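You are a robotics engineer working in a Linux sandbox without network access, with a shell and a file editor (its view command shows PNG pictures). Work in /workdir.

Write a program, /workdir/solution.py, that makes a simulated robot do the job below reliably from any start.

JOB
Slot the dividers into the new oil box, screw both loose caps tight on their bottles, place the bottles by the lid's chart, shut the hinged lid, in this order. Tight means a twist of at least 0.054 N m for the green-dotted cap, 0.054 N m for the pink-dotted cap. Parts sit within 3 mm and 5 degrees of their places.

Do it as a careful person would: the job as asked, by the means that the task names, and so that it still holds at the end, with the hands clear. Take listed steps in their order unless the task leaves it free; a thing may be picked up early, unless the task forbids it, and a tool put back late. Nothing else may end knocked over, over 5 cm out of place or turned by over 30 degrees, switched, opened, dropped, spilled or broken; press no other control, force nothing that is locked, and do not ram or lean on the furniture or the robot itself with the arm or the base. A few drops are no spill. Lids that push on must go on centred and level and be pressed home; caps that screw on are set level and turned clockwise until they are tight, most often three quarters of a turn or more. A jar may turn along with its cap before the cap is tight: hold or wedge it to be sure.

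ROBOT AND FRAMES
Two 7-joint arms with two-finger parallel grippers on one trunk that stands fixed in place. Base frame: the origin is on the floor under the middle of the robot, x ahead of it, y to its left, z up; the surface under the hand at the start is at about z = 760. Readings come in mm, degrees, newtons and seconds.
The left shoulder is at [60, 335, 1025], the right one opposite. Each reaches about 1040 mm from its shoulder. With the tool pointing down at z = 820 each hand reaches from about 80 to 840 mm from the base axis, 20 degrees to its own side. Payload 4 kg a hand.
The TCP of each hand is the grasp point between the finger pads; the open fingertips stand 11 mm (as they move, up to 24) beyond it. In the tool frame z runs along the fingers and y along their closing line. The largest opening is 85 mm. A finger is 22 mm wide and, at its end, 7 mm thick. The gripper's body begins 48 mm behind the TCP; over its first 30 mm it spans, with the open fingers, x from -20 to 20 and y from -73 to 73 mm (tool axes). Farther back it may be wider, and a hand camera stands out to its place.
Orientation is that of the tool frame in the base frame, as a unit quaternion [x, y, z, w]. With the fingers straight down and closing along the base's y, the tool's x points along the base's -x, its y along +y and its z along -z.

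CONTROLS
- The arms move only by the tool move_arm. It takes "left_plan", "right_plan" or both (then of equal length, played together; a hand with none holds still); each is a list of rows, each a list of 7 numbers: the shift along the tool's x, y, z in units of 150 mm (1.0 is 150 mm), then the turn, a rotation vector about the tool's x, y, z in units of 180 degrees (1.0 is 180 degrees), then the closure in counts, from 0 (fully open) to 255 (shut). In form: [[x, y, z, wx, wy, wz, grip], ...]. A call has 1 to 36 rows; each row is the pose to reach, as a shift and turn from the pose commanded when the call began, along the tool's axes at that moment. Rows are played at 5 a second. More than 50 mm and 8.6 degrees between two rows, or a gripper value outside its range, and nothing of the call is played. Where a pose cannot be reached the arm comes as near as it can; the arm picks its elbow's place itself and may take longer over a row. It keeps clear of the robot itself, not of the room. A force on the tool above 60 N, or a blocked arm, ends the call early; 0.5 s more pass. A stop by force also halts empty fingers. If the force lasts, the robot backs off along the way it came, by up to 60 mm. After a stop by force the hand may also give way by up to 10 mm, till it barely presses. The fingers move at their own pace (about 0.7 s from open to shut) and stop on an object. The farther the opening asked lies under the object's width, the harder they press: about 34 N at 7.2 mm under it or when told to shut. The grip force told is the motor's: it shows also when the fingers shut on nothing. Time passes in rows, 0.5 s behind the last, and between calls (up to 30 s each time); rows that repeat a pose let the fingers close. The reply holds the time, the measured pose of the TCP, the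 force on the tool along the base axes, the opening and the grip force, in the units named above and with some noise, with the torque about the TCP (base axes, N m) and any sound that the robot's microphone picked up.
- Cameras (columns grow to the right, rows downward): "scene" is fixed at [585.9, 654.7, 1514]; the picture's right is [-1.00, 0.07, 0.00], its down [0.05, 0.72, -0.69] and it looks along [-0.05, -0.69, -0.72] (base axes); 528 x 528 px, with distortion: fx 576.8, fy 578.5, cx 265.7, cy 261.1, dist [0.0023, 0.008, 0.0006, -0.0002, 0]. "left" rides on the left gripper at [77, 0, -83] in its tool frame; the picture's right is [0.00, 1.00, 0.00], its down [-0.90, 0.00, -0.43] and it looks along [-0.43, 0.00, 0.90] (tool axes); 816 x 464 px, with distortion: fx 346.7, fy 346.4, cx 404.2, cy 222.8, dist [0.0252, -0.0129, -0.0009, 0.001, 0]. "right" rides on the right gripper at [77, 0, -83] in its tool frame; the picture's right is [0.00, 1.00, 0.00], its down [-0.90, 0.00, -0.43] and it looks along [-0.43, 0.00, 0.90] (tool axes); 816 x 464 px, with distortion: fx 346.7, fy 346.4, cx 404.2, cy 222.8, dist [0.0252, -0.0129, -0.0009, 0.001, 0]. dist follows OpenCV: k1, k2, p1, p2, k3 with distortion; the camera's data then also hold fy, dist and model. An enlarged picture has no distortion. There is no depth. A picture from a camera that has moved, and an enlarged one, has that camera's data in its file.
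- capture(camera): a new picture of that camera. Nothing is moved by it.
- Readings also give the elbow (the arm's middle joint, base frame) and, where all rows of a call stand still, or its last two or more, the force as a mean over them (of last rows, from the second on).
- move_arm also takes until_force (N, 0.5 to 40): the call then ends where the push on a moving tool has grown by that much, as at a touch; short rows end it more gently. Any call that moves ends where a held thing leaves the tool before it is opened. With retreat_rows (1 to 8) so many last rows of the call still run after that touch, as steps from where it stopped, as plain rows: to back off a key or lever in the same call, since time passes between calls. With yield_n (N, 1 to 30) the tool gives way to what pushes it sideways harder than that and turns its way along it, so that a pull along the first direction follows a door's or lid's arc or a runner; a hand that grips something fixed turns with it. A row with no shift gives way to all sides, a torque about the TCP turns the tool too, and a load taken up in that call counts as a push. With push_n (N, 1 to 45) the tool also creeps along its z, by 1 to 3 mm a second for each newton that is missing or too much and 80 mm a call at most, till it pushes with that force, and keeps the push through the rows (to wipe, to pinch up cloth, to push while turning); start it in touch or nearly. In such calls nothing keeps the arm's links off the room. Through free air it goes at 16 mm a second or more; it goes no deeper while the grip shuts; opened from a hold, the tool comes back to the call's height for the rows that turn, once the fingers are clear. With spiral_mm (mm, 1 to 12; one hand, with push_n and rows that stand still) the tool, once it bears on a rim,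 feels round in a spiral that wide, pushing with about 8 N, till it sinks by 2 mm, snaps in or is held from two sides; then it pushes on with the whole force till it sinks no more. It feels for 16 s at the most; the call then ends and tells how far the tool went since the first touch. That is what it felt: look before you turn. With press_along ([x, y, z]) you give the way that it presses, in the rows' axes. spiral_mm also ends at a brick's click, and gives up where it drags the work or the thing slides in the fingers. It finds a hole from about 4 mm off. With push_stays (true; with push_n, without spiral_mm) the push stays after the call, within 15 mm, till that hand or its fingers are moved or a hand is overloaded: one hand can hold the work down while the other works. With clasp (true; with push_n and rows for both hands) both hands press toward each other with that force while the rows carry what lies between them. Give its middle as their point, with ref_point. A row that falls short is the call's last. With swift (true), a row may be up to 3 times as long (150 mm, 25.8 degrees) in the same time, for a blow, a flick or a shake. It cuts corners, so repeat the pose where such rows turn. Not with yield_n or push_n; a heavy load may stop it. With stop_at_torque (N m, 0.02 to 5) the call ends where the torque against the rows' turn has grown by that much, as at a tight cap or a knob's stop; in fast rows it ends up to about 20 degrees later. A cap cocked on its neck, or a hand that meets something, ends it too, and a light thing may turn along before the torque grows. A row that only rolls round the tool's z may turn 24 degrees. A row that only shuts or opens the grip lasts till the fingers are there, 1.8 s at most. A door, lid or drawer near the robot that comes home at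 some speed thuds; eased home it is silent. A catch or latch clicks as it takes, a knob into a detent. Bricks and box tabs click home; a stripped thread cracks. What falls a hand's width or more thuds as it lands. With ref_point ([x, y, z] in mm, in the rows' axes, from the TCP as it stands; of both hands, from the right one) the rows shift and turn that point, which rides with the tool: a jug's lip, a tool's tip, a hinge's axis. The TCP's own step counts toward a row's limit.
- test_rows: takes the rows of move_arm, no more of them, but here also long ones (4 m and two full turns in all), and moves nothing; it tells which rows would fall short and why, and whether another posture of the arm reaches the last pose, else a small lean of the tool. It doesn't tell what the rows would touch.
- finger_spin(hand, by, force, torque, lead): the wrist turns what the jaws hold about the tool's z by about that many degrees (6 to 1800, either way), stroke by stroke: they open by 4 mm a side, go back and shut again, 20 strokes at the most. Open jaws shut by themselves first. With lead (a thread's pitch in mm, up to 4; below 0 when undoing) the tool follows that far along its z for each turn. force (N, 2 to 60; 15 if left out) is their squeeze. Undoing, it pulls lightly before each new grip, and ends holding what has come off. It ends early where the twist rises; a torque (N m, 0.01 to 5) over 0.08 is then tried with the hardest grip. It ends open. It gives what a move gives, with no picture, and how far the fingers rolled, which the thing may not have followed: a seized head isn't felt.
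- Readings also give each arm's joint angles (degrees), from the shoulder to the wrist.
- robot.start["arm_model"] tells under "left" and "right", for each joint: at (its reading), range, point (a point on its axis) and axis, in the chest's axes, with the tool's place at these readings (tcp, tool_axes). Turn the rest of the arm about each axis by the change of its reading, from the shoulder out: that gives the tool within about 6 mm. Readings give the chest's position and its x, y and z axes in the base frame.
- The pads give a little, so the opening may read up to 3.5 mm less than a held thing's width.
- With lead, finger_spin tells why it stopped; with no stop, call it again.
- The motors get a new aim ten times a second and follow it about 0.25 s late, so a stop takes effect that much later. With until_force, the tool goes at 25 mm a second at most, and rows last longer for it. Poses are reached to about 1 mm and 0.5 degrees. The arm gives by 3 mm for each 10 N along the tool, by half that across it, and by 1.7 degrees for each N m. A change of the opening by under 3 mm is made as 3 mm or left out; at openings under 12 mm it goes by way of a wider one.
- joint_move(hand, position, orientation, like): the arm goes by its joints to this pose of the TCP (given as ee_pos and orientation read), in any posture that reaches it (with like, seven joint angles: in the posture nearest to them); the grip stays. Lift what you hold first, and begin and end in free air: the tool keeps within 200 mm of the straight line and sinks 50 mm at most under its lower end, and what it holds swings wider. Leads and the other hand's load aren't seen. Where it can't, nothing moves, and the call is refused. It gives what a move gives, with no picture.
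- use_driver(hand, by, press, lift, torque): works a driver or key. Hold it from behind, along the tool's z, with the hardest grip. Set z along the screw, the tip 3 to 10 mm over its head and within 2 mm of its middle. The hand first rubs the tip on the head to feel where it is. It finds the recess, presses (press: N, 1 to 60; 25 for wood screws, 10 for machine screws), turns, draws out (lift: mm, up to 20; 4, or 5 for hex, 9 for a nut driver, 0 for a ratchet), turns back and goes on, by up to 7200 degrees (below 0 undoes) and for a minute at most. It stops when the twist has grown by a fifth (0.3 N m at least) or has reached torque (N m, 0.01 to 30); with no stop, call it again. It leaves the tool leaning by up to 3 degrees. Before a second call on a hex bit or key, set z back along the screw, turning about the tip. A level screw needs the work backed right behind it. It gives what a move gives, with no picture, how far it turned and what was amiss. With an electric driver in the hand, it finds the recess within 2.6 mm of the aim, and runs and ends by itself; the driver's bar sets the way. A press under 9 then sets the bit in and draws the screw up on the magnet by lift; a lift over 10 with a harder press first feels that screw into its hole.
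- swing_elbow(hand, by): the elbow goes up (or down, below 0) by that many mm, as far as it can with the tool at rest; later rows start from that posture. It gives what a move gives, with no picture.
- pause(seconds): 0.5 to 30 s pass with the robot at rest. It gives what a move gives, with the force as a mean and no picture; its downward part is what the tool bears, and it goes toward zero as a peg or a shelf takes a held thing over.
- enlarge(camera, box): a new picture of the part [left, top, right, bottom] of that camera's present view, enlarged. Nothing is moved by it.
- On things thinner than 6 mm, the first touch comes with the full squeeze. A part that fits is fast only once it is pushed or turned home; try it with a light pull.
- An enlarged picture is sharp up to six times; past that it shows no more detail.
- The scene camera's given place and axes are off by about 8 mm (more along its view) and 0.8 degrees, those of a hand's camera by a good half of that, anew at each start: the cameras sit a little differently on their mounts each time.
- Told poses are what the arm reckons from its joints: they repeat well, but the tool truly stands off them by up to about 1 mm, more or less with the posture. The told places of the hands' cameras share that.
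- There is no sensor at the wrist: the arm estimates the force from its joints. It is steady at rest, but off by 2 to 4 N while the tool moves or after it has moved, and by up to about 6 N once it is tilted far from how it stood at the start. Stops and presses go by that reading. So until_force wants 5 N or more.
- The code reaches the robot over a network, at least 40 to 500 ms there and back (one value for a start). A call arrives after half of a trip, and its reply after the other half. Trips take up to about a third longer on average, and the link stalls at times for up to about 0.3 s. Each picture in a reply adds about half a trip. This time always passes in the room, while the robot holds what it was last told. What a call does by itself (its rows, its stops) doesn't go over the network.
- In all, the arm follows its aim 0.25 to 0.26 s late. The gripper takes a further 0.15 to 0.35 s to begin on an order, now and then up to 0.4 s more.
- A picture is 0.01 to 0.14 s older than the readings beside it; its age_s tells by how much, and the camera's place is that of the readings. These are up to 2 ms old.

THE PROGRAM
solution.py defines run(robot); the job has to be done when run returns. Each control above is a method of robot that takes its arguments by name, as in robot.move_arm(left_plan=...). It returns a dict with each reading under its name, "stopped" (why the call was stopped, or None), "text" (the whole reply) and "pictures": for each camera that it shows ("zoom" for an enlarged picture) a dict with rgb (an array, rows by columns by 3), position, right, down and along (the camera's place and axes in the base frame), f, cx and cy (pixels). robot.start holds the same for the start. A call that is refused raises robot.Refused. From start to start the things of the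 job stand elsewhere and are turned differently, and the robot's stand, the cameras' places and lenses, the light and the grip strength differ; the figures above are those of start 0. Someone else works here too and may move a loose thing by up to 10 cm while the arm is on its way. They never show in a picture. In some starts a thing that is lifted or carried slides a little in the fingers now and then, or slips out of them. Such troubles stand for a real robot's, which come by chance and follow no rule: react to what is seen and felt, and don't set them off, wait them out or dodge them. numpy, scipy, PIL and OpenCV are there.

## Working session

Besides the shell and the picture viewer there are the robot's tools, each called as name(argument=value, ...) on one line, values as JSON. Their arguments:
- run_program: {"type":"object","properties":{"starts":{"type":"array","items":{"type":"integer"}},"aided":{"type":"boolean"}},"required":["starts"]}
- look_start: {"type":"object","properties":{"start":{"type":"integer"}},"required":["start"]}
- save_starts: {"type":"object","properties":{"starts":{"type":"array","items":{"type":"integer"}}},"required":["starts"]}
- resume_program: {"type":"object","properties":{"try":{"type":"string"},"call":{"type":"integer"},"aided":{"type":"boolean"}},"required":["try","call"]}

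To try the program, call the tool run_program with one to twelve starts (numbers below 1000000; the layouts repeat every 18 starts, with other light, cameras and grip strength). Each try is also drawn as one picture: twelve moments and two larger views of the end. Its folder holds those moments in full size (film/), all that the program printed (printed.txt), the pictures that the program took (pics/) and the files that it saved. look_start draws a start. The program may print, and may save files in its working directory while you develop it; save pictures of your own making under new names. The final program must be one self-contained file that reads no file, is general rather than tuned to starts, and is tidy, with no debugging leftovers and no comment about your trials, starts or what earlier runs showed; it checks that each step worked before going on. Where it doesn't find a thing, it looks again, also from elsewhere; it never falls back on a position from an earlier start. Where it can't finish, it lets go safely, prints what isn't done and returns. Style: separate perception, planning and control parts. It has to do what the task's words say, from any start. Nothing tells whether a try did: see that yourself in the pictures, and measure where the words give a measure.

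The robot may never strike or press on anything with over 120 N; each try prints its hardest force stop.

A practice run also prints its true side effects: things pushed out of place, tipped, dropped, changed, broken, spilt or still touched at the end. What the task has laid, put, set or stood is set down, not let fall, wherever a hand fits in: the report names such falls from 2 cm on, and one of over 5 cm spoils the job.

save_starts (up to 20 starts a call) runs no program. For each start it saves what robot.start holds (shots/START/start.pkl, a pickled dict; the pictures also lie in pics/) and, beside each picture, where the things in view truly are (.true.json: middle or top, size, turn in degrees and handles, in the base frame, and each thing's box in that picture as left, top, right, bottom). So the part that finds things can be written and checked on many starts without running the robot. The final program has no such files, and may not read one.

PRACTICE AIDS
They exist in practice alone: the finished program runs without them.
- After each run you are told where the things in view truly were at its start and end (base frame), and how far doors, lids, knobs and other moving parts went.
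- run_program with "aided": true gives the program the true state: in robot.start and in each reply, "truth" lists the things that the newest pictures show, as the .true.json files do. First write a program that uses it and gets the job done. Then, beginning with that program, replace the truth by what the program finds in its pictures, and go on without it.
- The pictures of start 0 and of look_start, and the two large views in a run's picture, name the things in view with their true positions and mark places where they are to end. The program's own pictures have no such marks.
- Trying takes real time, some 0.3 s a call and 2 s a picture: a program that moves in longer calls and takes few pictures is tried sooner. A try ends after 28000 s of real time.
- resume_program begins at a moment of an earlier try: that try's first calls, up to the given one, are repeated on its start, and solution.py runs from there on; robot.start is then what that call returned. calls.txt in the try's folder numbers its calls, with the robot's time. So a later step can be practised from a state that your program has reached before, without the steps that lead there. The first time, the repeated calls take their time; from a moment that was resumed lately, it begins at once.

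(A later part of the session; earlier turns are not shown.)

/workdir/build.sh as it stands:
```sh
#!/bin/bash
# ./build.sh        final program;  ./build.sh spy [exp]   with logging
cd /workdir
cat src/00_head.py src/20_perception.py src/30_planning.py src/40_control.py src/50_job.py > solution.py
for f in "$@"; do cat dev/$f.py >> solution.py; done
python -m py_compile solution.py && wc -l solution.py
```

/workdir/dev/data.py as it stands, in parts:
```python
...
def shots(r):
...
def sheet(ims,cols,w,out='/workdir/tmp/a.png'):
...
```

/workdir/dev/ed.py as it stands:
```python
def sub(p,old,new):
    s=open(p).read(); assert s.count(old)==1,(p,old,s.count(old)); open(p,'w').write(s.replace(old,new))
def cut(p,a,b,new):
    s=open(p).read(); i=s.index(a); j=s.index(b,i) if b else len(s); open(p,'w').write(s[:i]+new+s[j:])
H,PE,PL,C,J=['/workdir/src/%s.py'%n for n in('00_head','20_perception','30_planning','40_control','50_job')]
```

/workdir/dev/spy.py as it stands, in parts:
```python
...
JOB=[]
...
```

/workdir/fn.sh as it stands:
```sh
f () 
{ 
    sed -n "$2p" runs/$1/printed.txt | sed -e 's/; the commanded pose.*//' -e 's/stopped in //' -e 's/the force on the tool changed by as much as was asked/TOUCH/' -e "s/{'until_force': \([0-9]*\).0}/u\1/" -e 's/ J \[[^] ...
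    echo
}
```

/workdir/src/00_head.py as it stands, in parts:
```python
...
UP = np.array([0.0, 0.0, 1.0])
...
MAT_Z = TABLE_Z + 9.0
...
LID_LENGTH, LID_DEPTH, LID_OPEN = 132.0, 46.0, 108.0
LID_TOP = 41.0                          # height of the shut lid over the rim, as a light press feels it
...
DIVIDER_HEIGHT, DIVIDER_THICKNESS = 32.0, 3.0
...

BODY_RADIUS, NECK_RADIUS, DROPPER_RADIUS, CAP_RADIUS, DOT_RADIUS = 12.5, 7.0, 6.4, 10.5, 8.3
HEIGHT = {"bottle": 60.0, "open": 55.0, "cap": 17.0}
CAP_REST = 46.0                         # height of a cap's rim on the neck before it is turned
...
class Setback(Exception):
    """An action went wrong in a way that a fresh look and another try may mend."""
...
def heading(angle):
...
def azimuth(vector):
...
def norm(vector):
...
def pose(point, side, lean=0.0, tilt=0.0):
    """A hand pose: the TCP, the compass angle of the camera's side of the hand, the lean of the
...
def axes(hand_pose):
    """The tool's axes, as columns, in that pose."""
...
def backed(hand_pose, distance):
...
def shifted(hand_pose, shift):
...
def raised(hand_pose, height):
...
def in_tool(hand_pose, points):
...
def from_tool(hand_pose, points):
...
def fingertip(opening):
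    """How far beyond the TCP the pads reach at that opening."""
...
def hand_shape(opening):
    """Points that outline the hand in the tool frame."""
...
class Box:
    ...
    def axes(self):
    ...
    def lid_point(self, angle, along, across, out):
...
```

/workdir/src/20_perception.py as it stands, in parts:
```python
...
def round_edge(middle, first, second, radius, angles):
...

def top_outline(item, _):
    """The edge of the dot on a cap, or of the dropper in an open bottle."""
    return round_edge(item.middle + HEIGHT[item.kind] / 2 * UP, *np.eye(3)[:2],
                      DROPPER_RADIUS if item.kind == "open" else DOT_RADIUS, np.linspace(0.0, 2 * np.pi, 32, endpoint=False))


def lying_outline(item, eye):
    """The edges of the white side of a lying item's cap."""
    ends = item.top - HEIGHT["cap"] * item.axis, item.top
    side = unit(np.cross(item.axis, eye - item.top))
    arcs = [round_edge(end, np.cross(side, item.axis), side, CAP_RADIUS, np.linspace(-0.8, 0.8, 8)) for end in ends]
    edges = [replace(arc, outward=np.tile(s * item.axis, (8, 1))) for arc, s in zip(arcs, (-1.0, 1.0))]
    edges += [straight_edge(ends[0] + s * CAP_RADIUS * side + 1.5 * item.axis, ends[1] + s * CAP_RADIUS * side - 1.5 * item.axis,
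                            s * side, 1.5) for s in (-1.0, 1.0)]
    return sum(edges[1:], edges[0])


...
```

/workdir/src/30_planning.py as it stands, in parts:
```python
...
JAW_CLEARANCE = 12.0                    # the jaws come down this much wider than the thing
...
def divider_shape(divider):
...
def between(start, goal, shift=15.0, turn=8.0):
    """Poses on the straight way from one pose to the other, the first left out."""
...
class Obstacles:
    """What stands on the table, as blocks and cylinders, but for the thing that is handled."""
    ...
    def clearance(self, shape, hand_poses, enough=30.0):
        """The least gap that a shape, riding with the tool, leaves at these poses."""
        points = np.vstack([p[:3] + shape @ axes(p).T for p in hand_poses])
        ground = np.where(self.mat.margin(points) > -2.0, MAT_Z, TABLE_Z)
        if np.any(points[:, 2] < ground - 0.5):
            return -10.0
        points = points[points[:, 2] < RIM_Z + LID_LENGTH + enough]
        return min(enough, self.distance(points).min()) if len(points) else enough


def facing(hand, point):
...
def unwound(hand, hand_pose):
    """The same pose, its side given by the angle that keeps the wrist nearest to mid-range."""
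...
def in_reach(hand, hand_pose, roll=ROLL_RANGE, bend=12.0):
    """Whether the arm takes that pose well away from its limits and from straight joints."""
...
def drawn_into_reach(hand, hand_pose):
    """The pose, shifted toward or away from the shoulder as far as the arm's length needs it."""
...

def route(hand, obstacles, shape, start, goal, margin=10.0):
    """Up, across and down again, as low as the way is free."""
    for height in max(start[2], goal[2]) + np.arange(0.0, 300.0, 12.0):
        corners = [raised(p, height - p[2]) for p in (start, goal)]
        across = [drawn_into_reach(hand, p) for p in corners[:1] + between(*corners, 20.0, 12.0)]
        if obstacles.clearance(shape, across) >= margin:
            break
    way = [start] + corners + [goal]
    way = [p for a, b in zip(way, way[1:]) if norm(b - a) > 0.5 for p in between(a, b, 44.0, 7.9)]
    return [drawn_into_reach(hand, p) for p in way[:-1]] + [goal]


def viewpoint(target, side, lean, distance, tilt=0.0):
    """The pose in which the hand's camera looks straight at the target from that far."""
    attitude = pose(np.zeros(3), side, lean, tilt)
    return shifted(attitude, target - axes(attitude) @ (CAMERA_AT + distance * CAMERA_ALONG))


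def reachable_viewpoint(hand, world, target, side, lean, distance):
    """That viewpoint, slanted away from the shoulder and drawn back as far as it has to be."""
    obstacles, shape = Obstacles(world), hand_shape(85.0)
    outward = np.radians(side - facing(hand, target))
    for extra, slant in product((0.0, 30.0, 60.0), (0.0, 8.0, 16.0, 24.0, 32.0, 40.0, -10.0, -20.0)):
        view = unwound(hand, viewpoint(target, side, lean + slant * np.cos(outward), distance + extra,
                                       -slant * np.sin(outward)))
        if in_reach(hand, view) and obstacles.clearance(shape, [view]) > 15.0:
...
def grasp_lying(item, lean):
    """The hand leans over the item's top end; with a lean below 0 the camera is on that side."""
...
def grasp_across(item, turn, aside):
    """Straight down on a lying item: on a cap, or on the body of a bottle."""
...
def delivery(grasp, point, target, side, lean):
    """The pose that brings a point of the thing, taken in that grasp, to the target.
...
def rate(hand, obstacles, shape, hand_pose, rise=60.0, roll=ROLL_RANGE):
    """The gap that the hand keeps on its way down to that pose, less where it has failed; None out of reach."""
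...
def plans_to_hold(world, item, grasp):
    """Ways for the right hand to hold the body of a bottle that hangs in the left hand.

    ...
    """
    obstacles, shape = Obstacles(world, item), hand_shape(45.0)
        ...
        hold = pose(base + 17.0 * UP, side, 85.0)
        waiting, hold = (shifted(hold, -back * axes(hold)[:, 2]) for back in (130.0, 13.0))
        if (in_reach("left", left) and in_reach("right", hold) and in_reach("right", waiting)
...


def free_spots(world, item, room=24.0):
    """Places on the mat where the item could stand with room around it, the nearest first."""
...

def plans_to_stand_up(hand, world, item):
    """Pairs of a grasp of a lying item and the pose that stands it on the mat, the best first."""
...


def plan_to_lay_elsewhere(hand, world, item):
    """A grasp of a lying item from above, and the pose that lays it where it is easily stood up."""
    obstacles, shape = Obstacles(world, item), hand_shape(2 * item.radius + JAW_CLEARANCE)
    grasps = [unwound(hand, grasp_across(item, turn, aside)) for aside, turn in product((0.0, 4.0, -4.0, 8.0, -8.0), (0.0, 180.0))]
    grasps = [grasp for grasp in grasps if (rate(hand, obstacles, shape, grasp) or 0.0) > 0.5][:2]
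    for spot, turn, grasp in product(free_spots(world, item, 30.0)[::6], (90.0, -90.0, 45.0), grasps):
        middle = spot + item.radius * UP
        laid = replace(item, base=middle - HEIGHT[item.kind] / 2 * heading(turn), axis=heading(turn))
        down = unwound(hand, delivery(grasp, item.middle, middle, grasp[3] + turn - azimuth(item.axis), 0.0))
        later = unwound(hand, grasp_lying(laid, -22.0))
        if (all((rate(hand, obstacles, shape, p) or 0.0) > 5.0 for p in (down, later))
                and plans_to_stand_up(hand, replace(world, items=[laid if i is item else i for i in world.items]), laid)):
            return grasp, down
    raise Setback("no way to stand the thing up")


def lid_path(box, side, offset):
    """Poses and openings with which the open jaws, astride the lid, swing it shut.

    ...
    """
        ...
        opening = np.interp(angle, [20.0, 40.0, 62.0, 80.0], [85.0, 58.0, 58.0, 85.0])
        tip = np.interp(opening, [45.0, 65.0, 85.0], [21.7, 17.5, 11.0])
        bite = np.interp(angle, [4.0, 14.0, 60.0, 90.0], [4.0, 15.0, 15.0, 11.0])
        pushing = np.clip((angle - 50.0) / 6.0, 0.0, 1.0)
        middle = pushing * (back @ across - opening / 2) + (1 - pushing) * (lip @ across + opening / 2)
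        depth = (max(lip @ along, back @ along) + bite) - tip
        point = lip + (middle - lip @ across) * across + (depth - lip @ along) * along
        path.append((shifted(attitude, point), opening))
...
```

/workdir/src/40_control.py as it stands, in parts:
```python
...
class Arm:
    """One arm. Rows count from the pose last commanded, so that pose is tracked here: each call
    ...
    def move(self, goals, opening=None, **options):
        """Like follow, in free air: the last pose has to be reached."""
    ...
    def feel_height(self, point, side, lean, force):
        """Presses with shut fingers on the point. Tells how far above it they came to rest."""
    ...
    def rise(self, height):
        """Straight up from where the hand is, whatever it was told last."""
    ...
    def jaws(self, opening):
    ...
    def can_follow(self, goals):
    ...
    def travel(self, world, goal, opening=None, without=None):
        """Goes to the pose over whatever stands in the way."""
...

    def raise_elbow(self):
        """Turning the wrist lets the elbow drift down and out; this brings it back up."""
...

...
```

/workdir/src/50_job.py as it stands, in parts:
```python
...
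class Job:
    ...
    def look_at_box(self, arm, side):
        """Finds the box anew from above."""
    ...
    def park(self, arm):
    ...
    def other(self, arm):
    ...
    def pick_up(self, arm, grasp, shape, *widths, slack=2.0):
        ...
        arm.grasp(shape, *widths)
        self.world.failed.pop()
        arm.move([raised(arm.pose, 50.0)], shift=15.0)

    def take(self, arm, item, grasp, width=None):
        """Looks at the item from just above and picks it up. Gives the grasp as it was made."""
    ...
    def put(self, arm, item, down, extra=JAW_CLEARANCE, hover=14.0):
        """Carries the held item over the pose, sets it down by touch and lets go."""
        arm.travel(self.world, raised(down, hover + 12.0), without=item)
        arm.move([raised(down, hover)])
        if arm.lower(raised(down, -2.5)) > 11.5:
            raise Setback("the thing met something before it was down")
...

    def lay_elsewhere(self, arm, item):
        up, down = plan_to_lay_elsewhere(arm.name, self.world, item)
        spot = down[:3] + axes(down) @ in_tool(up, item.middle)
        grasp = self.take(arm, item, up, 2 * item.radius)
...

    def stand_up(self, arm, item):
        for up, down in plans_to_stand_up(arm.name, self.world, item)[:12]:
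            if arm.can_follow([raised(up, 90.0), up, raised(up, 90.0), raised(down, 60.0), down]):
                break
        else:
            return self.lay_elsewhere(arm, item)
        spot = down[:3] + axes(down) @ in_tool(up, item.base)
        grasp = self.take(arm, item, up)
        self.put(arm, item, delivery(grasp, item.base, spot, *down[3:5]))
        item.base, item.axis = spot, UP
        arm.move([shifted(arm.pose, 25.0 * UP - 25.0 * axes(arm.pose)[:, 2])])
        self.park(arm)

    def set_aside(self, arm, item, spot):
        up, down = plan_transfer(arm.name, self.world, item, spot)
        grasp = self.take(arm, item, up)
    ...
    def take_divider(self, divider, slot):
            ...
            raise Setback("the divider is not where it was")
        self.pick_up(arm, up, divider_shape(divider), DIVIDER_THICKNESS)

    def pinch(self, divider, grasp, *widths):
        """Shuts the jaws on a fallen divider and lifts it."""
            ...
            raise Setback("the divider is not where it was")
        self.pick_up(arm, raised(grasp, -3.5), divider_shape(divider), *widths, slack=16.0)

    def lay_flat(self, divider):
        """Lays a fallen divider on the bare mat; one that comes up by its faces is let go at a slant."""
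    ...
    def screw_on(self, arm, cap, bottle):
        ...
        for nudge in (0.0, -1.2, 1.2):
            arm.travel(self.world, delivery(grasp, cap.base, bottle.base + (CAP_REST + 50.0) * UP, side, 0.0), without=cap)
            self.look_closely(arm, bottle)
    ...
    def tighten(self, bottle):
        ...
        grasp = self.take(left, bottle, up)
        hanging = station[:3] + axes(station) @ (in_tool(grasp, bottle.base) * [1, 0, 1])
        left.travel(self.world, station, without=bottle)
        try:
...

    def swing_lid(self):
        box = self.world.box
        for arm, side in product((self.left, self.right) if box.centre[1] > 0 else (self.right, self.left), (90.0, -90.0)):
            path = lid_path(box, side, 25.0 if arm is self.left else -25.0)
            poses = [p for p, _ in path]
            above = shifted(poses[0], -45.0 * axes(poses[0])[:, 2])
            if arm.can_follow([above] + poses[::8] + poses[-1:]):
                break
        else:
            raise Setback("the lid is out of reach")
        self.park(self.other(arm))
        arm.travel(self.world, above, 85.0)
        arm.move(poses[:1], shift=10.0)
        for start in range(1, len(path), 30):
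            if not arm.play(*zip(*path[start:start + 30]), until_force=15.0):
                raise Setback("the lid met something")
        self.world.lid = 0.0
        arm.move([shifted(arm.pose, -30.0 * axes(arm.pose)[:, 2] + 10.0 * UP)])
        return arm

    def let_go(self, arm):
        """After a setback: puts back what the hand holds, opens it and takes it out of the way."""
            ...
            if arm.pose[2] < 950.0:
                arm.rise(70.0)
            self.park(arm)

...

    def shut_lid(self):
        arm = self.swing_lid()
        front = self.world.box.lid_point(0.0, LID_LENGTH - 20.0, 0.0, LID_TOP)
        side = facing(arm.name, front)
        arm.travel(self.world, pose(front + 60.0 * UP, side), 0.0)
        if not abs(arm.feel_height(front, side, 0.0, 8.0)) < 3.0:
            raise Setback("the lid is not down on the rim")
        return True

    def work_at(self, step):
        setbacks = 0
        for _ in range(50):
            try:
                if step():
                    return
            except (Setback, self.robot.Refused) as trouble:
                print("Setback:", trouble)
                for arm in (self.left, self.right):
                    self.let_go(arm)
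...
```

```bash
cd /workdir/dev; cat > e1.py <<'EOF'
from ed import *
cut(J,"    def swing_lid(self):","    def let_go(",'''    def swing_lid(self):
        world = self.world
        self.look_at_box(self.left, 0.0)
        for arm, side in product((self.left, self.right) if world.box.centre[1] > 0 else (self.right, self.left), (90.0, -90.0)):
            poses, openings = zip(*lid_path(world.box, side, 25.0 if arm is self.left else -25.0))
            if arm.can_follow([backed(poses[0], 45.0), *poses[::8], poses[-1]]):
                break
        else:
            raise Setback("the lid is out of reach")
        self.park(self.other(arm))
        arm.travel(world, backed(poses[0], 45.0), 85.0)
        arm.move(poses[:1], shift=10.0)
        for part in (slice(1, 31), slice(31, None)):
            if not arm.play(poses[part], openings[part], until_force=15.0):
                raise Setback("the lid met something")
            world.lid = 0.0                 # from half way on it comes down by its own weight
        arm.move([raised(backed(arm.pose, 30.0), 10.0)])

''')
cut(J,"    def shut_lid(self):","    def work_at(",'''    def shut_lid(self):
        world = self.world
        if world.lid > 0.0:
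            self.swing_lid()
        front = world.box.lid_point(0.0, LID_LENGTH - 20.0, 0.0, LID_TOP)
        arm = min((self.left, self.right), key=lambda arm: norm(arm.pose[:3] - front))
        side = facing(arm.name, front)
        arm.travel(world, pose(front + 60.0 * UP, side), 0.0)
        for force in (8.0, 16.0):
            height = arm.feel_height(front, side, 0.0, force)
            if abs(height) < 3.0:
                return True
            if height < 0.0:
                world.lid = LID_OPEN
                break
        raise Setback("the lid is not down on the rim")

''')
sub(J,"                arm.rise(70.0)\n","                arm.move([backed(arm.pose, 30.0)])\n                arm.rise(40.0)\n")
sub(J,"arm.move([shifted(arm.pose, 25.0 * UP - 25.0 * axes(arm.pose)[:, 2])])","arm.move([raised(backed(arm.pose, 25.0), 25.0)])")
sub(J,"spot = down[:3] + axes(down) @ in_tool(up, item.middle)","spot = from_tool(down, in_tool(up, item.middle))")
sub(J,"spot = down[:3] + axes(down) @ in_tool(up, item.base)","spot = from_tool(down, in_tool(up, item.base))")
sub(J,"hanging = station[:3] + axes(station) @ (in_tool(grasp, bottle.base) * [1, 0, 1])","hanging = from_tool(station, in_tool(grasp, bottle.base) * [1, 0, 1])")
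sub(PL,"(shifted(hold, -back * axes(hold)[:, 2]) for back in (130.0, 13.0))","backed(hold, 130.0), backed(hold, 13.0)")
sub(PL,"np.vstack([p[:3] + shape @ axes(p).T for p in hand_poses])","np.vstack([from_tool(p, shape) for p in hand_poses])")
sub(PL,"        tip = np.interp(opening, [45.0, 65.0, 85.0], [21.7, 17.5, 11.0])\n","")
sub(PL,"+ bite) - tip\n","+ bite) - fingertip(opening)\n")
EOF
python e1.py; cat > exp.py <<'EOF'

DROP=dict(p=dict(divider=0.,cap=.6,bottle=.35),left=None,rng=None,n=0,most=7)
_pick=Job.pick_up
def pick_up(self,arm,grasp,shape,*widths,**k):
    kind='divider' if arm is self.right else 'cap' if np.ptp(shape,axis=0).max()<35 else 'bottle'
    if DROP['rng'] is None: DROP['rng']=np.random.default_rng(int(abs(self.robot.start['right_ee_pos'][0]*10))+1)
    DROP['left']=None
    if DROP['rng'].random()<DROP['p'][kind] and DROP['n']<DROP['most']: DROP['next']=DROP['rng'].uniform(25,135)
    else: DROP['next']=None
    return _pick(self,arm,grasp,shape,*widths,**k)
Job.pick_up=pick_up
_grasp=Arm.grasp
def grasp(self,*a):
    _grasp(self,*a); DROP['left']=DROP.get('next'); DROP['path']=DROP.pop('next',None); DROP['arm']=self
Arm.grasp=grasp
_play=Arm.play
def play(self,poses,openings,**o):
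    if self.load is None or DROP['left'] is None or DROP['arm'] is not self or o: return _play(self,poses,openings,**o)
    s=np.cumsum([norm((b-a)[:3]) for a,b in zip([self.pose,*poses],poses)])
    if s[-1]<DROP['left']: DROP['left']-=s[-1]; return _play(self,poses,openings)
    k=int(np.searchsorted(s,DROP['left'])); poses=list(poses[:k+3]); DROP['left']=None; DROP['n']+=1
    before={t['name']:t for t in self.robot.truth}; self.load=None; wd=self.width
    _play(self,poses,[0. if i<k else wd+9. for i in range(len(poses))]); self.robot.pause(seconds=1.); self.jaws(0.)
    b=JOB[0].world.box.centre
    print('## drop %.0f'%DROP['path'],[(t['name'][:9],(np.array(t['centre'])-[*b,769]).round().tolist(),t['tilt']) for t in self.robot.truth if 'tilt' in t and t['name'] in before and 'divider' not in t['name'] and norm(np.array(t['centre'])-before[t['name']]['centre'])>4])
    raise Setback('slipped (on purpose)')
Arm.play=play
EOF
cd ..; ./build.sh spy exp; cat > sm.sh <<'EOF'
#!/bin/bash
for d in runs/$1*/; do echo "## $d $(tail -1 $d/printed.txt)"; grep -n "^## \|Setback\|^== [^l]\|== lay\|Not done\|Trace\|Error" $d/printed.txt | grep -v "on purpose" | sed -e '/## drop/!s/\[.*//' -e 's/== //' -e 's/ left//; s/ right//' -e 's/put_in_cell bottle/P/; s/insert div/D/; s/stand_up/up/; s/; the commanded.*//; s/bottle#/b/; s/\.0//g' | awk -F: '{n=$1; $1=""; if ($0~/Setback|Not done|Trace|Error|## /) printf "\n   !%s%s ->", n, substr($0,1,150); else printf "%s", $0} END{print ""}' | head -${2:-24}; done
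EOF
```

```text
2219 solution.py
```

run_program(starts=[380,381,383], aided=true)

```text
start 380: the program ran to its end; ended at 797 s after 643 calls; force stops 0; side effects: none; picture: runs/026_start380/film.png
truly, at the start (base frame, mm): long divider middle [560.0, -215.0, 785.0], turned -90.0 degrees; short divider middle [460.0, -215.0, 785.0], turned -90.0 degrees; long divider middle [510.0, -215.0, 785.0], turned -90.0 degrees; short divider middle [410.0, -215.0, 785.0], turned -90.0 degrees; patchouli oil bottle middle [493.0, 156.0, 799.0], turned -98.0 degrees; lime oil bottle middle [428.0, 116.0, 797.0], turned 76.0 degrees; clove oil bottle middle [560.0, 105.0, 799.0], turned -91.0 degrees; jasmine oil bottle middle [563.0, 301.0, 790.0], turned -167.0 degrees; chamomile oil bottle middle [511.0, 247.0, 799.0], turned 52.0 degrees; rose oil bottle middle [440.0, 159.0, 797.0], turned -80.0 degrees; pepper oil bottle middle [493.0, 109.0, 799.0], turned 74.0 degrees; mandarin oil bottle middle [404.0, 236.0, 799.0], turned -19.0 degrees; juniper oil bottle middle [560.0, 159.0, 799.0], turned -69.0 degrees; green-dotted cap middle [370.0, 121.0, 778.0], turned 88.0 degrees; pink-dotted cap middle [325.0, 175.0, 769.0], turned 152.0 degrees; hinged lid middle [603.0, -20.0, 868.0], turned to 108.0 degrees (shut 0.0, open 108.0)
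truly, at the end (base frame, mm): long divider middle [489.0, -2.0, 790.0], turned 0.0 degrees; short divider middle [509.0, -21.0, 790.0], turned -90.0 degrees; long divider middle [489.0, -39.0, 790.0], turned 0.0 degrees; short divider middle [469.0, -21.0, 790.0], turned -90.0 degrees; patchouli oil bottle middle [493.0, 156.0, 799.0], turned -98.0 degrees; lime oil bottle middle [428.0, 116.0, 797.0], turned 76.0 degrees; clove oil bottle middle [560.0, 105.0, 799.0], turned -91.0 degrees; jasmine oil bottle middle [563.0, 301.0, 790.0], turned -167.0 degrees; chamomile oil bottle middle [511.0, 247.0, 799.0], turned 51.0 degrees; rose oil bottle middle [440.0, 159.0, 797.0], turned -80.0 degrees; pepper oil bottle middle [493.0, 109.0, 799.0], turned 74.0 degrees; mandarin oil bottle middle [404.0, 236.0, 799.0], turned -19.0 degrees; juniper oil bottle middle [560.0, 159.0, 799.0], turned -69.0 degrees; green-dotted cap middle [370.0, 121.0, 778.0], turned 88.0 degrees; pink-dotted cap middle [93.0, 149.0, 56.0], turned -137.0 degrees; hinged lid middle [602.0, -20.0, 868.0], turned to 108.0 degrees (shut 0.0, open 108.0)
truly, parts that move: hinged lid turns from 0 (shut) to 108 (open) degrees: 108 at the start, 108 to 108 on the way, 108 at the end
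                                                                                                                                                                                                                                                                                                                                                                                                                                                                                                                                                                                                                                                                                                                                                                                                                                                                                                                                                                                                                                                                                                                                                                                                                                                                                                                                                                                                                                                                                                                                                                                                                                                                                                                                                                                                                                                                                                                                                                                                                                                                                                                                                                                                                                                                                                                                                                                                                                                                                                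                                                                                
END t 797.4 cpu 92

start 381: the program ran to its end; ended at 681 s after 468 calls; force stops 0; side effects: none; picture: runs/026_start381/film.png
truly, at the start (base frame, mm): long divider middle [610.0, -215.0, 785.0], turned -90.0 degrees; short divider middle [510.0, -215.0, 785.0], turned -90.0 degrees; long divider middle [560.0, -215.0, 785.0], turned -90.0 degrees; short divider middle [460.0, -215.0, 785.0], turned -90.0 degrees; patchouli oil bottle middle [550.0, 163.0, 799.0], turned -115.0 degrees; lime oil bottle middle [486.0, 74.0, 797.0], turned 103.0 degrees; clove oil bottle middle [593.0, 120.0, 799.0], turned 85.0 degrees; jasmine oil bottle middle [617.0, 253.0, 799.0], turned -33.0 degrees; chamomile oil bottle middle [550.0, 217.0, 799.0], turned -67.0 degrees; rose oil bottle middle [490.0, 159.0, 797.0], turned -80.0 degrees; pepper oil bottle middle [550.0, 101.0, 799.0], turned -93.0 degrees; mandarin oil bottle middle [470.0, 240.0, 799.0], turned -171.0 degrees; juniper oil bottle middle [634.0, 169.0, 799.0], turned -18.0 degrees; green-dotted cap middle [441.0, 3.0, 778.0], turned -69.0 degrees; pink-dotted cap middle [433.0, 159.0, 778.0], turned -90.0 degrees; hinged lid middle [653.0, -20.0, 868.0], turned to 108.0 degrees (shut 0.0, open 108.0)
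truly, at the end (base frame, mm): long divider middle [540.0, -1.0, 790.0], turned 0.0 degrees; short divider middle [560.0, -20.0, 790.0], turned -90.0 degrees; long divider middle [540.0, -38.0, 790.0], turned 0.0 degrees; short divider middle [520.0, -20.0, 790.0], turned -90.0 degrees; patchouli oil bottle middle [550.0, 163.0, 799.0], turned -115.0 degrees; lime oil bottle middle [486.0, 74.0, 797.0], turned 103.0 degrees; clove oil bottle middle [593.0, 120.0, 799.0], turned 85.0 degrees; jasmine oil bottle middle [617.0, 253.0, 799.0], turned -33.0 degrees; chamomile oil bottle middle [550.0, 217.0, 799.0], turned -67.0 degrees; rose oil bottle middle [490.0, 159.0, 797.0], turned -80.0 degrees; pepper oil bottle middle [550.0, 101.0, 799.0], turned -93.0 degrees; mandarin oil bottle middle [470.0, 240.0, 799.0], turned -171.0 degrees; juniper oil bottle middle [634.0, 169.0, 799.0], turned -18.0 degrees; green-dotted cap middle [441.0, 3.0, 778.0], turned -69.0 degrees; pink-dotted cap middle [424.0, 132.0, 778.0], turned -135.0 degrees; hinged lid middle [652.0, -20.0, 868.0], turned to 108.0 degrees (shut 0.0, open 108.0)
truly, parts that move: hinged lid turns from 0 (shut) to 108 (open) degrees: 108 at the start, 108 to 108 on the way, 108 at the end
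                                                                                                                                                                                                                                                                                                                                                                                                                                                                                                                                                                                                                                                                                                                                                                                                                                                                                                                                                                                                                                                                                                                                                                                                                                                                                                                                                                                                                                                                                                                                                                                                                                                                                                                                                                                                                                                                                                                                                                                                                                                                                                                                                                                                                                                                                                                                                                                                                                                                                                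                                                                                
END t 681.4 cpu 29

start 383: the program ran to its end; ended at 1671 s after 1024 calls; force stops 0; side effects: ob pepper broken; picture: runs/026_start383/film.png
truly, at the start (base frame, mm): long divider middle [710.0, -165.0, 785.0], turned -90.0 degrees; short divider middle [610.0, -165.0, 785.0], turned -90.0 degrees; long divider middle [660.0, -165.0, 785.0], turned -90.0 degrees; short divider middle [560.0, -165.0, 785.0], turned -90.0 degrees; patchouli oil bottle middle [650.0, 213.0, 799.0], turned -115.0 degrees; lime oil bottle middle [587.0, 140.0, 797.0], turned -163.0 degrees; clove oil bottle middle [710.0, 155.0, 799.0], turned -91.0 degrees; jasmine oil bottle middle [730.0, 343.0, 772.0], turned -1.0 degrees; chamomile oil bottle middle [651.0, 298.0, 799.0], turned -112.0 degrees; rose oil bottle middle [590.0, 209.0, 797.0], turned -80.0 degrees; pepper oil bottle middle [637.0, 171.0, 799.0], turned -1.0 degrees; mandarin oil bottle middle [567.0, 303.0, 799.0], turned 28.0 degrees; juniper oil bottle middle [704.0, 223.0, 799.0], turned -116.0 degrees; green-dotted cap middle [504.0, 127.0, 778.0], turned -27.0 degrees; pink-dotted cap middle [475.0, 236.0, 770.0], turned 88.0 degrees; hinged lid middle [753.0, 30.0, 868.0], turned to 108.0 degrees (shut 0.0, open 108.0)
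truly, at the end (base frame, mm): long divider middle [640.0, 47.0, 790.0], turned 180.0 degrees; short divider middle [660.0, 29.0, 790.0], turned -90.0 degrees; long divider middle [640.0, 10.0, 790.0], turned 0.0 degrees; short divider middle [619.0, 29.0, 790.0], turned -90.0 degrees; patchouli oil bottle middle [650.0, 213.0, 799.0], turned -115.0 degrees; lime oil bottle middle [679.0, 27.0, 802.0], turned 111.0 degrees; clove oil bottle middle [642.0, 153.0, 782.0], turned 114.0 degrees; jasmine oil bottle middle [730.0, 343.0, 772.0], turned -1.0 degrees; chamomile oil bottle middle [651.0, 298.0, 799.0], turned -112.0 degrees; rose oil bottle middle [597.0, 208.0, 797.0], turned -166.0 degrees; pepper oil bottle middle [7257.0, -21974.0, -60003.0], turned 157.0 degrees; mandarin oil bottle middle [567.0, 303.0, 799.0], turned 28.0 degrees; juniper oil bottle middle [704.0, 223.0, 799.0], turned -116.0 degrees; green-dotted cap middle [679.0, 27.0, 825.0], turned -129.0 degrees; pink-dotted cap middle [597.0, 208.0, 820.0], turned 6.0 degrees; hinged lid middle [752.0, 29.0, 868.0], turned to 108.0 degrees (shut 0.0, open 108.0)
truly, parts that move: hinged lid turns from 0 (shut) to 108 (open) degrees: 108 at the start, 108 to 108 on the way, 108 at the end
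                                                                                                                                                                                                                                                                                                                                                                                                                                                                                                                                                                                                                                                                                                                                                                                                                                                                                                                                                                                                                                                                                                                                                                                                                                                                                                                                                                                                                                                                                                                                                                                                                                                                                                                                                                                                                                                                                                                                                                                                                                                                                                                                                                                                                                                                                                                                                                                                                                                                                                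                                                                              
END t 1670.8 cpu 156
```

```bash
cd /workdir; ./sm.sh 026
```

```text
## runs/026_start380/ END t 797.4 cpu 92
 D122 D122 D113 D113 screw_on cap#3
   !238 ## drop 77 [('pink-dott', [-397, 170, -713], 91)] ->
   !291 Setback  not all bottles and caps are in sight ->
   !341 Setback  not all bottles and caps are in sight ->
   !391 Setback  not all bottles and caps are in sight ->
   !437 Setback  a pose is out of reach ->
   !487 Setback  not all bottles and caps are in sight ->
   !537 Setback  not all bottles and caps are in sight ->
   !583 Setback  a pose is out of reach ->
   !633 Setback  not all bottles and caps are in sight ->
   !683 Setback  not all bottles and caps are in sight ->
   !729 Setback  a pose is out of reach ->
   !779 Setback  not all bottles and caps are in sight ->
   !785 Not done  screwing the caps tight ->
   !786 Not done  placing the bottles ->
   !787 Not done  shutting the lid ->
## runs/026_start381/ END t 681.4 cpu 29
 D122 D122 D113 D113 screw_on cap#3
   !258 ## drop 99 [('pink-dott', [-100, 178, 9], 0)] -> screw_on cap#3
   !294 ## drop 88 [('pink-dott', [-108, 163, 10], 90)] -> up cap#None lay_elsewhere cap#None
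   !327 ## drop 43 [('pink-dott', [-113, 154, 9], 180)] -> up cap#None lay_elsewhere cap#None up cap#None lay_elsewhere cap#None
   !396 Setback  the thing is not where it was -> up cap#None lay_elsewhere cap#None
   !422 Setback  the thing is not where it was -> up cap#None lay_elsewhere cap#None
   !448 Setback  the thing is not where it was -> up cap#None lay_elsewhere cap#None
   !474 Setback  the thing is not where it was -> up cap#None lay_elsewhere cap#None
   !500 Setback  the thing is not where it was -> up cap#None lay_elsewhere cap#None
   !526 Setback  the thing is not where it was -> up cap#None lay_elsewhere cap#None
   !552 Setback  the thing is not where it was -> up cap#None lay_elsewhere cap#None
   !578 Setback  the thing is not where it was -> up cap#None lay_elsewhere cap#None
   !604 Setback  the thing is not where it was ->
   !613 Not done  screwing the caps tight ->
   !614 Not done  placing the bottles ->
   !615 Not done  shutting the lid ->
## runs/026_start383/ END t 1670.8 cpu 156
 D122 D122 D113 D113 up cap#None lay_elsewhere cap#None up cap#None screw_on cap#3
   !324 ## drop 61 [('pink-dott', [-95, 199, 10], 91)] -> up cap#None lay_elsewhere cap#None
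   !360 ## drop 72 [('pink-dott', [-111, 173, 10], 91)] -> up cap#None lay_elsewhere cap#None up cap#None screw_on cap#3 tighten b3 screw_on cap#7 tighten b7 P#7 P#6
   !802 ## drop 30 [] -> P#6
   !841 ## drop 98 [('clove oil', [4, 117, 13], 90)] -> P#2
   !882 ## drop 124 [('clove oil', [3, 124, 13], 90), ('pepper oi', [6618, -22003, -60772], 96)] ->
   !935 Setback  not all bottles and caps are in sight ->
   !985 Setback  not all bottles and caps are in sight ->
   !1035 Setback  not all bottles and caps are in sight ->
   !1085 Setback  not all bottles and caps are in sight ->
   !1135 Setback  not all bottles and caps are in sight ->
   !1185 Setback  not all bottles and caps are in sight ->
   !1235 Setback  not all bottles and caps are in sight ->
   !1285 Setback  not all bottles and caps are in sight ->
   !1335 Setback  not all bottles and caps are in sight ->
   !1341 Not done  placing the bottles ->
   !1342 Not done  shutting the lid ->
```

```bash
cd /workdir; . fn.sh; for r in 020_start0 015_start0 015_start100; do grep -n "left the tool" runs/$r/printed.txt | cut -d: -f1 | while read n; do echo "-- $r"; f $r $((n-6)),$((n+2)) 125 | grep -v "HELD\|^$\|shot\|u6\|let_go\|etback\|SETB" | sed -e 's/ F \[[^]]*\]//'; done; done; f 026_start383 876,881 150
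```

```text
-- 020_start0
      TRUE pink-dotted cap [488.0, -8.0, 880.0] -133.0 0
  l 219 move 2  [487.9, -8.6, 896.8] 90 0 0 w 29.9 0 t 374.8 
  l 220 move 1  [487.8, -8.7, 896.9] 90 0 0 w 20.0 34 t 376.1 
  r 221 move 1  [487.9, -22.3, 847.2] 90 85 -0 w 45.3 0 t 377.4 
  r 222 move 3  [487.3, -138.5, 857.2] 90 85 -0 w 45.3 0 t 378.8 
  l 223 move 17  [527.2, 109.6, 909.2] 16 -0 0 w 0.0 27 t 381.6 ['row 11 (left hand): the held thing lef
      TRUE rose oil bottle [493.0, 79.0, 781.0] -1.0 90
      TRUE pink-dotted cap [492.0, 56.0, 781.0] 179.0 90
-- 020_start0
=> look_closely bottle#7[545.9, 106.9, 769.0]
  l 456 move 1  [543.1, 108.8, 861.1] -30 10 -0 w 32.9 0 t 766.6 
  l 458 move 1  [543.5, 108.4, 838.7] -30 10 0 w 20.5 34 t 769.9 
  l 459 move 4  [543.2, 108.2, 889.2] -30 10 -0 w 0.0 27 t 771.5 ['row 4 (left hand): the held thing left
-- 020_start0
  l 714 move 1  [609.4, 230.2, 837.5] -15 0 -0 w 20.0 34 t 1150.9 
  l 715 move 4  [608.9, 230.4, 887.7] -15 -0 -0 w 20.0 33 t 1152.4 
      TRUE chamomile oil bottle [609.0, 230.0, 849.0] -65.0 0
  l 716 move 9  [604.7, 197.8, 998.2] -19 -0 0 w 0.0 28 t 1154.1 ['heard: thud', 'row 4 (left hand): the 
      TRUE chamomile oil bottle [610.0, 282.0, 777.0] 11.0 101
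-- 015_start0
== transfer ['', 'patchouli', ''] t 564.5
  l move 8  [594.6, 164.3, 884.0] -15 18 -0 w 32.9 0 t 568.4 
  l move 1  [594.5, 163.8, 860.5] -15 18 -0 w 32.9 0 t 569.8 
  l move 1  [594.1, 165.1, 838.9] -15 18 -0 w 20.0 34 t 573.6 
  l move 4  [593.9, 164.3, 889.3] -15 18 -0 w 0.0 27 t 575.1 ['row 4 (left hand): the held thing left the
      TRUE patchouli oil bottle [597.0, 164.0, 799.0] -117.0 1
-- 015_start100
  r move 4  [440.0, -139.4, 857.1] 91 85 -1 w 45.2 0 t 239.2 
  l move 13  [483.4, 81.3, 880.5] -30 -0 0 w 32.9 0 t 242.5 
  l move 1  [483.4, 81.5, 859.5] -30 -0 0 w 32.9 0 t 243.9 
  l move 1  [483.3, 81.5, 836.9] -30 -0 0 w 19.9 22 t 247.0 
  l move 4  [483.4, 81.1, 887.9] -30 -0 0 w 0.0 18 t 248.5 ['row 4 (left hand): the held thing left the to
      TRUE lime oil bottle [484.0, 78.0, 797.0] -16.0 0
      TRUE green-dotted cap [484.0, 78.0, 820.0] 46.0 0
      TRUE pepper oil bottle [636.0, 172.0, 850.0] -1.0 1
  l 632 move 7  [598.9, 66.2, 903.7] -30 0 -0 F [-0.5, 0.8, -1.9] w 28.4 0 t 1086.7 
      TRUE clove oil bottle [642.0, 153.0, 782.0] 114.0 90
      TRUE pepper oil bottle [439.0, 73.0, 775.0] -170.0 89
  l 634 move 1  [598.8, 66.3, 903.4] -30 -0 -0 F [-0.2, 0.8, -1.8] w 0.0 32 t 1090.1 
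      TRUE pepper oil bottle [7257.0, -21974.0, -60003.0] 157.0 96
```

```bash
cd /workdir; . fn.sh; f 026_start381 343,396 150 | grep "^==\|TRUE\|name_items\|look_closely\|shot.*closely" | sed -e 's/bottle#[^]]*\] //g' | cut -c1-170; cd dev; cat > t_w.py <<'EOF'
from P import *
s=shots('026_start381'); xs=[x for x in s if x['tag']=='look_closely']
sheet([x['pic']['rgb'] for x in xs[2:6]],4,400)
EOF
python t_w.py
```

```text
=> name_items [bottle#5[615.3,
== stand_up left cap#None[423.4, 136.4, 786.0] INV
== lay_elsewhere left cap#None[423.4, 136.4, 786.0] INV
  shot 60 look_closely
=> look_closely cap#None[424.4, 136.7, 786.0] INV
      TRUE pink-dotted cap [425.0, 137.0, 783.0] 0.0 179
      TRUE pink-dotted cap [425.0, 137.0, 833.0] 0.0 179
      TRUE pink-dotted cap [425.0, 133.0, 833.0] 171.0 178
      TRUE pink-dotted cap [424.0, 132.0, 811.0] -135.0 178
      TRUE pink-dotted cap [424.0, 132.0, 799.0] -135.0 178
      TRUE pink-dotted cap [425.0, 132.0, 782.0] -135.0 178
      TRUE pink-dotted cap [424.0, 132.0, 778.0] -135.0 180
=> name_items [bottle#5[614.8,
== stand_up left cap#None[422.2, 133.2, 786.0] INV
== lay_elsewhere left cap#None[422.2, 133.2, 786.0] INV
  shot 67 look_closely
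```

View /workdir/tmp/a.png

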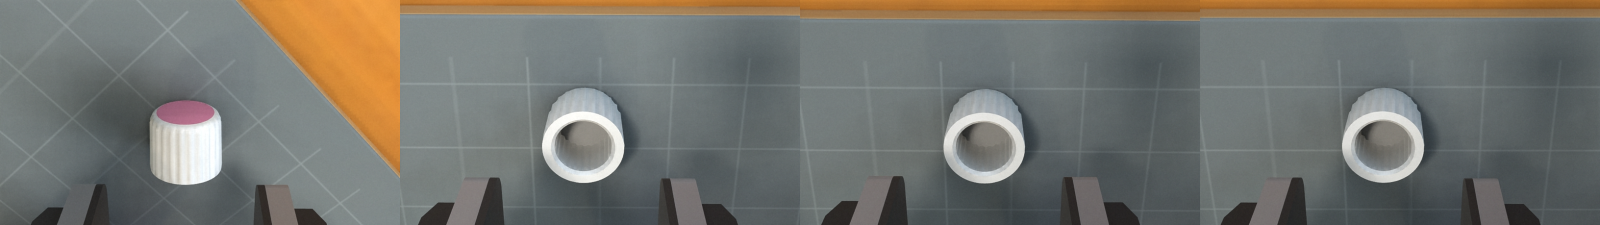

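```bash
cd /workdir; sed -n 430,436p runs/026_start380/printed.txt | cut -c1-170; cd dev; cat > e1.py <<'EOF'
from ed import *
sub(H,"BODY_RADIUS, NECK_RADIUS, DROPPER_RADIUS, CAP_RADIUS, DOT_RADIUS = 12.5, 7.0, 6.4, 10.5, 8.3","BODY_RADIUS, NECK_RADIUS, DROPPER_RADIUS = 12.5, 7.0, 6.4\nCAP_RADIUS, DOT_RADIUS, MOUTH_RADIUS = 10.5, 8.3, 7.7")
cut(PE,"def top_outline(","def lying_outline(",'''def top_outline(item, _):
    """The edge of the dropper in an open bottle, of the dot on a cap, or of an overturned cap's mouth."""
    radius = DROPPER_RADIUS if item.kind == "open" else DOT_RADIUS if item.upright else MOUTH_RADIUS
    return round_edge(item.middle + HEIGHT[item.kind] / 2 * UP, *np.eye(3)[:2], radius, np.arange(32) * np.pi / 16)


''')
cut(PL,"def route(","def viewpoint(",'''def route(hand, obstacles, shape, start, goal, margin=10.0):
    """Up, across and down again, as low as the way is free."""
    for height in max(start[2], goal[2]) + np.arange(0.0, 300.0, 12.0):
        corners = [raised(p, height - p[2]) for p in (start, goal)]
        across = [drawn_into_reach(hand, p) for p in corners[:1] + between(*corners, 20.0, 12.0)]
        if obstacles.clearance(shape, across) >= margin:
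            break
    way = [start] + corners + [goal]
    way = [p for a, b in zip(way, way[1:]) if norm(b - a) > 0.5 for p in between(a, b, 44.0, 7.9)]
    return [drawn_into_reach(hand, p) for p in way[:-1]] + [goal]


def low_route(hand, obstacles, shape, start, goal, margin=11.0):
    """A way for something breakable: close over the mat, and higher only where things are in the way."""
    way, heights = [start] + between(start, goal, 12.0, 7.9), []
    for p in way:
        lowest = p[2] - from_tool(p, shape)[:, 2].min() + MAT_Z + margin
        heights.append(next((z for z in lowest + np.arange(0.0, 200.0, 5.0)
                             if obstacles.clearance(shape, [raised(p, z - p[2])]) >= margin), lowest + 200.0))
    heights = np.minimum(np.maximum.accumulate(heights), np.maximum.accumulate(heights[::-1])[::-1])
    heights[-2:] = np.maximum(heights[-2:], goal[2])
    return [drawn_into_reach(hand, raised(p, z - p[2])) for p, z in zip(way, maximum_filter(heights, 3))] + [goal]


''')
cut(PL,"def plans_to_stand_up(","def plan_to_lay_elsewhere(",'''def quarter_turns(hand, obstacles, lying, spots):
    """Pairs of poses that hold an item the same way, lying as one of those and standing at one of the spots."""
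    shape, plans = hand_shape(2 * lying[0].radius + JAW_CLEARANCE), []
    for item, lean in product(lying, (-22.0, -32.0, 45.0)):
        flat = unwound(hand, grasp_lying(item, lean))
        gap_flat = rate(hand, obstacles, shape, flat) or 0.0
        for spot, side in product(spots, np.arange(-180.0, 180.0, 20.0) if gap_flat > 0.5 else ()):
            erect = unwound(hand, delivery(flat, item.base, spot, side, lean - 90.0 * np.sign(lean)))
            if all(in_reach(hand, p, 125.0, 25.0) for p in between(raised(flat, 50.0), raised(erect, 30.0), 100.0, 15.0)[::-1]):
                gap = rate(hand, obstacles, shape, erect, 40.0) or 0.0
                if gap > 3.0:
                    cost = abs(erect[3] - flat[3]) / 60.0 + norm(spot - item.middle) / 30.0 + abs(lean) / 8.0
                    plans.append((cost - min(gap, gap_flat), flat, erect))
    return [plan[1:] for plan in sorted(plans, key=lambda plan: plan[0])]


def laid_at(item, spot, yaw):
    return replace(item, base=spot + item.radius * UP - HEIGHT[item.kind] / 2 * heading(yaw), axis=heading(yaw))


def plans_to_right(hand, world, item):
    """Pairs of a grasp and a pose that stand a lying item up, or lay an overturned cap on its side."""
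    obstacles, spots = Obstacles(world, item), free_spots(world, item)
    if item.lying:
        return quarter_turns(hand, obstacles, [item], spots[:80:5])
    lying = [laid_at(item, spot, yaw) for spot, yaw in product(spots[:60:12], np.arange(0.0, 360.0, 45.0))]
    return [pair[::-1] for pair in quarter_turns(hand, obstacles, lying, [item.top])]


''')
cut(PL,"def plan_to_lay_elsewhere(","def lid_path(",'''def plan_to_lay_elsewhere(hand, world, item):
    """A grasp of an item from above, and the pose that sets it down where it is more easily righted."""
    obstacles, shape = Obstacles(world, item), hand_shape(2 * item.radius + JAW_CLEARANCE)
    grasps = [unwound(hand, grasp_across(item, turn, aside)) for aside, turn in product((0.0, 4.0, -4.0, 8.0, -8.0), (0.0, 180.0))]
    grasps = [grasp for grasp in grasps if (rate(hand, obstacles, shape, grasp) or 0.0) > 0.5][:2]
    for spot, turn, grasp in product(free_spots(world, item, 30.0)[::6], (90.0, -90.0, 45.0), grasps):
        laid = laid_at(item, spot, turn)
        down = unwound(hand, delivery(grasp, item.middle, laid.middle, grasp[3] + turn - azimuth(item.axis), 0.0))
        later = unwound(hand, grasp_lying(laid, -22.0))
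        if (all((rate(hand, obstacles, shape, p) or 0.0) > 5.0 for p in (down, later))
                and plans_to_right(hand, replace(world, items=[laid if i is item else i for i in world.items]), laid)):
            return grasp, down
    raise Setback("no way to stand the thing up")


''')
sub(C,'''    def raise_elbow(self):''','''    def carry(self, world, goal, item):
        """Takes a bottle or cap to the pose, low and slowly."""
        self.raise_elbow()
        shape = np.vstack([hand_shape(self.width), self.load])
        self.move(low_route(self.name, Obstacles(world, item), shape, self.pose, goal), shift=15.0)

    def raise_elbow(self):''')
sub(J,"        self.world.failed.pop()\n        arm.move([raised(arm.pose, 50.0)], shift=15.0)\n","        self.world.failed.pop()\n        arm.move([raised(arm.pose, 10.0)])\n")
sub(J,"        self.pick_up(arm, up, divider_shape(divider), DIVIDER_THICKNESS)\n","        self.pick_up(arm, up, divider_shape(divider), DIVIDER_THICKNESS)\n        arm.move([raised(arm.pose, 40.0)], shift=15.0)\n")
sub(J,"*widths, slack=16.0)\n","*widths, slack=16.0)\n        arm.move([raised(arm.pose, 40.0)], shift=15.0)\n")
sub(J,"        arm.travel(self.world, raised(down, hover + 12.0), without=item)\n        arm.move([raised(down, hover)])\n","        arm.carry(self.world, raised(down, hover), item)\n")
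sub(J,"arm.travel(self.world, delivery(grasp, cap.base, bottle.base + (CAP_REST + 50.0) * UP, side, 0.0), without=cap)","arm.carry(self.world, delivery(grasp, cap.base, bottle.base + (CAP_REST + 50.0) * UP, side, 0.0), cap)")
sub(J,"left.travel(self.world, station, without=bottle)","left.carry(self.world, station, bottle)")
cut(J,"    def stand_up(self","    def set_aside(",'''    def stand_up(self, arm, item):
        """Turns an item a quarter toward upright, or else moves it to where that can be done."""
        for up, down in plans_to_right(arm.name, self.world, item)[:12]:
            if arm.can_follow([raised(up, 90.0), up, raised(up, 30.0), raised(down, 30.0), down]):
                break
        else:
            return self.lay_elsewhere(arm, item) if item.lying else self.move_inverted(arm, item)
        spot = from_tool(down, in_tool(up, item.base))
        grasp = self.take(arm, item, up)
        self.put(arm, item, delivery(grasp, item.base, spot, *down[3:5]))
        item.base, item.axis = spot, axes(down) @ axes(up).T @ item.axis
        arm.move([raised(backed(arm.pose, 25.0), 25.0)])
        self.park(arm)

''')
EOF
python e1.py
```

```text
  shot 105 survey_items
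  shot 106 survey_items
=> find_items 9 1.4s
=> name_items [bottle#0[559.4, 158.2, 769.0] bottle#1[403.9, 235.3, 769.0] bottle#2[492.4, 108.3, 769.0] bottle#4[510.6, 246.1, 769.0] bottle#6[559.4, 104.2, 769.0] bottl
  l 345 move 8  [444.6, 78.5, 1156.8] 0 6 4 F [0.7, 0.1, -0.7] w 0.0 31 J [175, -38, 90, 66, 48, 110, -68] t 436.6 
  l 346 move 5  [441.8, 76.7, 1156.0] 0 6 4 F [1.6, -0.2, 0.0] w 0.0 30 J [176, -37, 93, 66, 46, 108, -67] t 437.4 
  l 347 move 5  [442.5, 76.0, 1156.3] 0 7 4 F [2.0, 0.0, 0.3] w 0.0 31 J [175, -38, 90, 67, 48, 109, -68] t 438.1 
```

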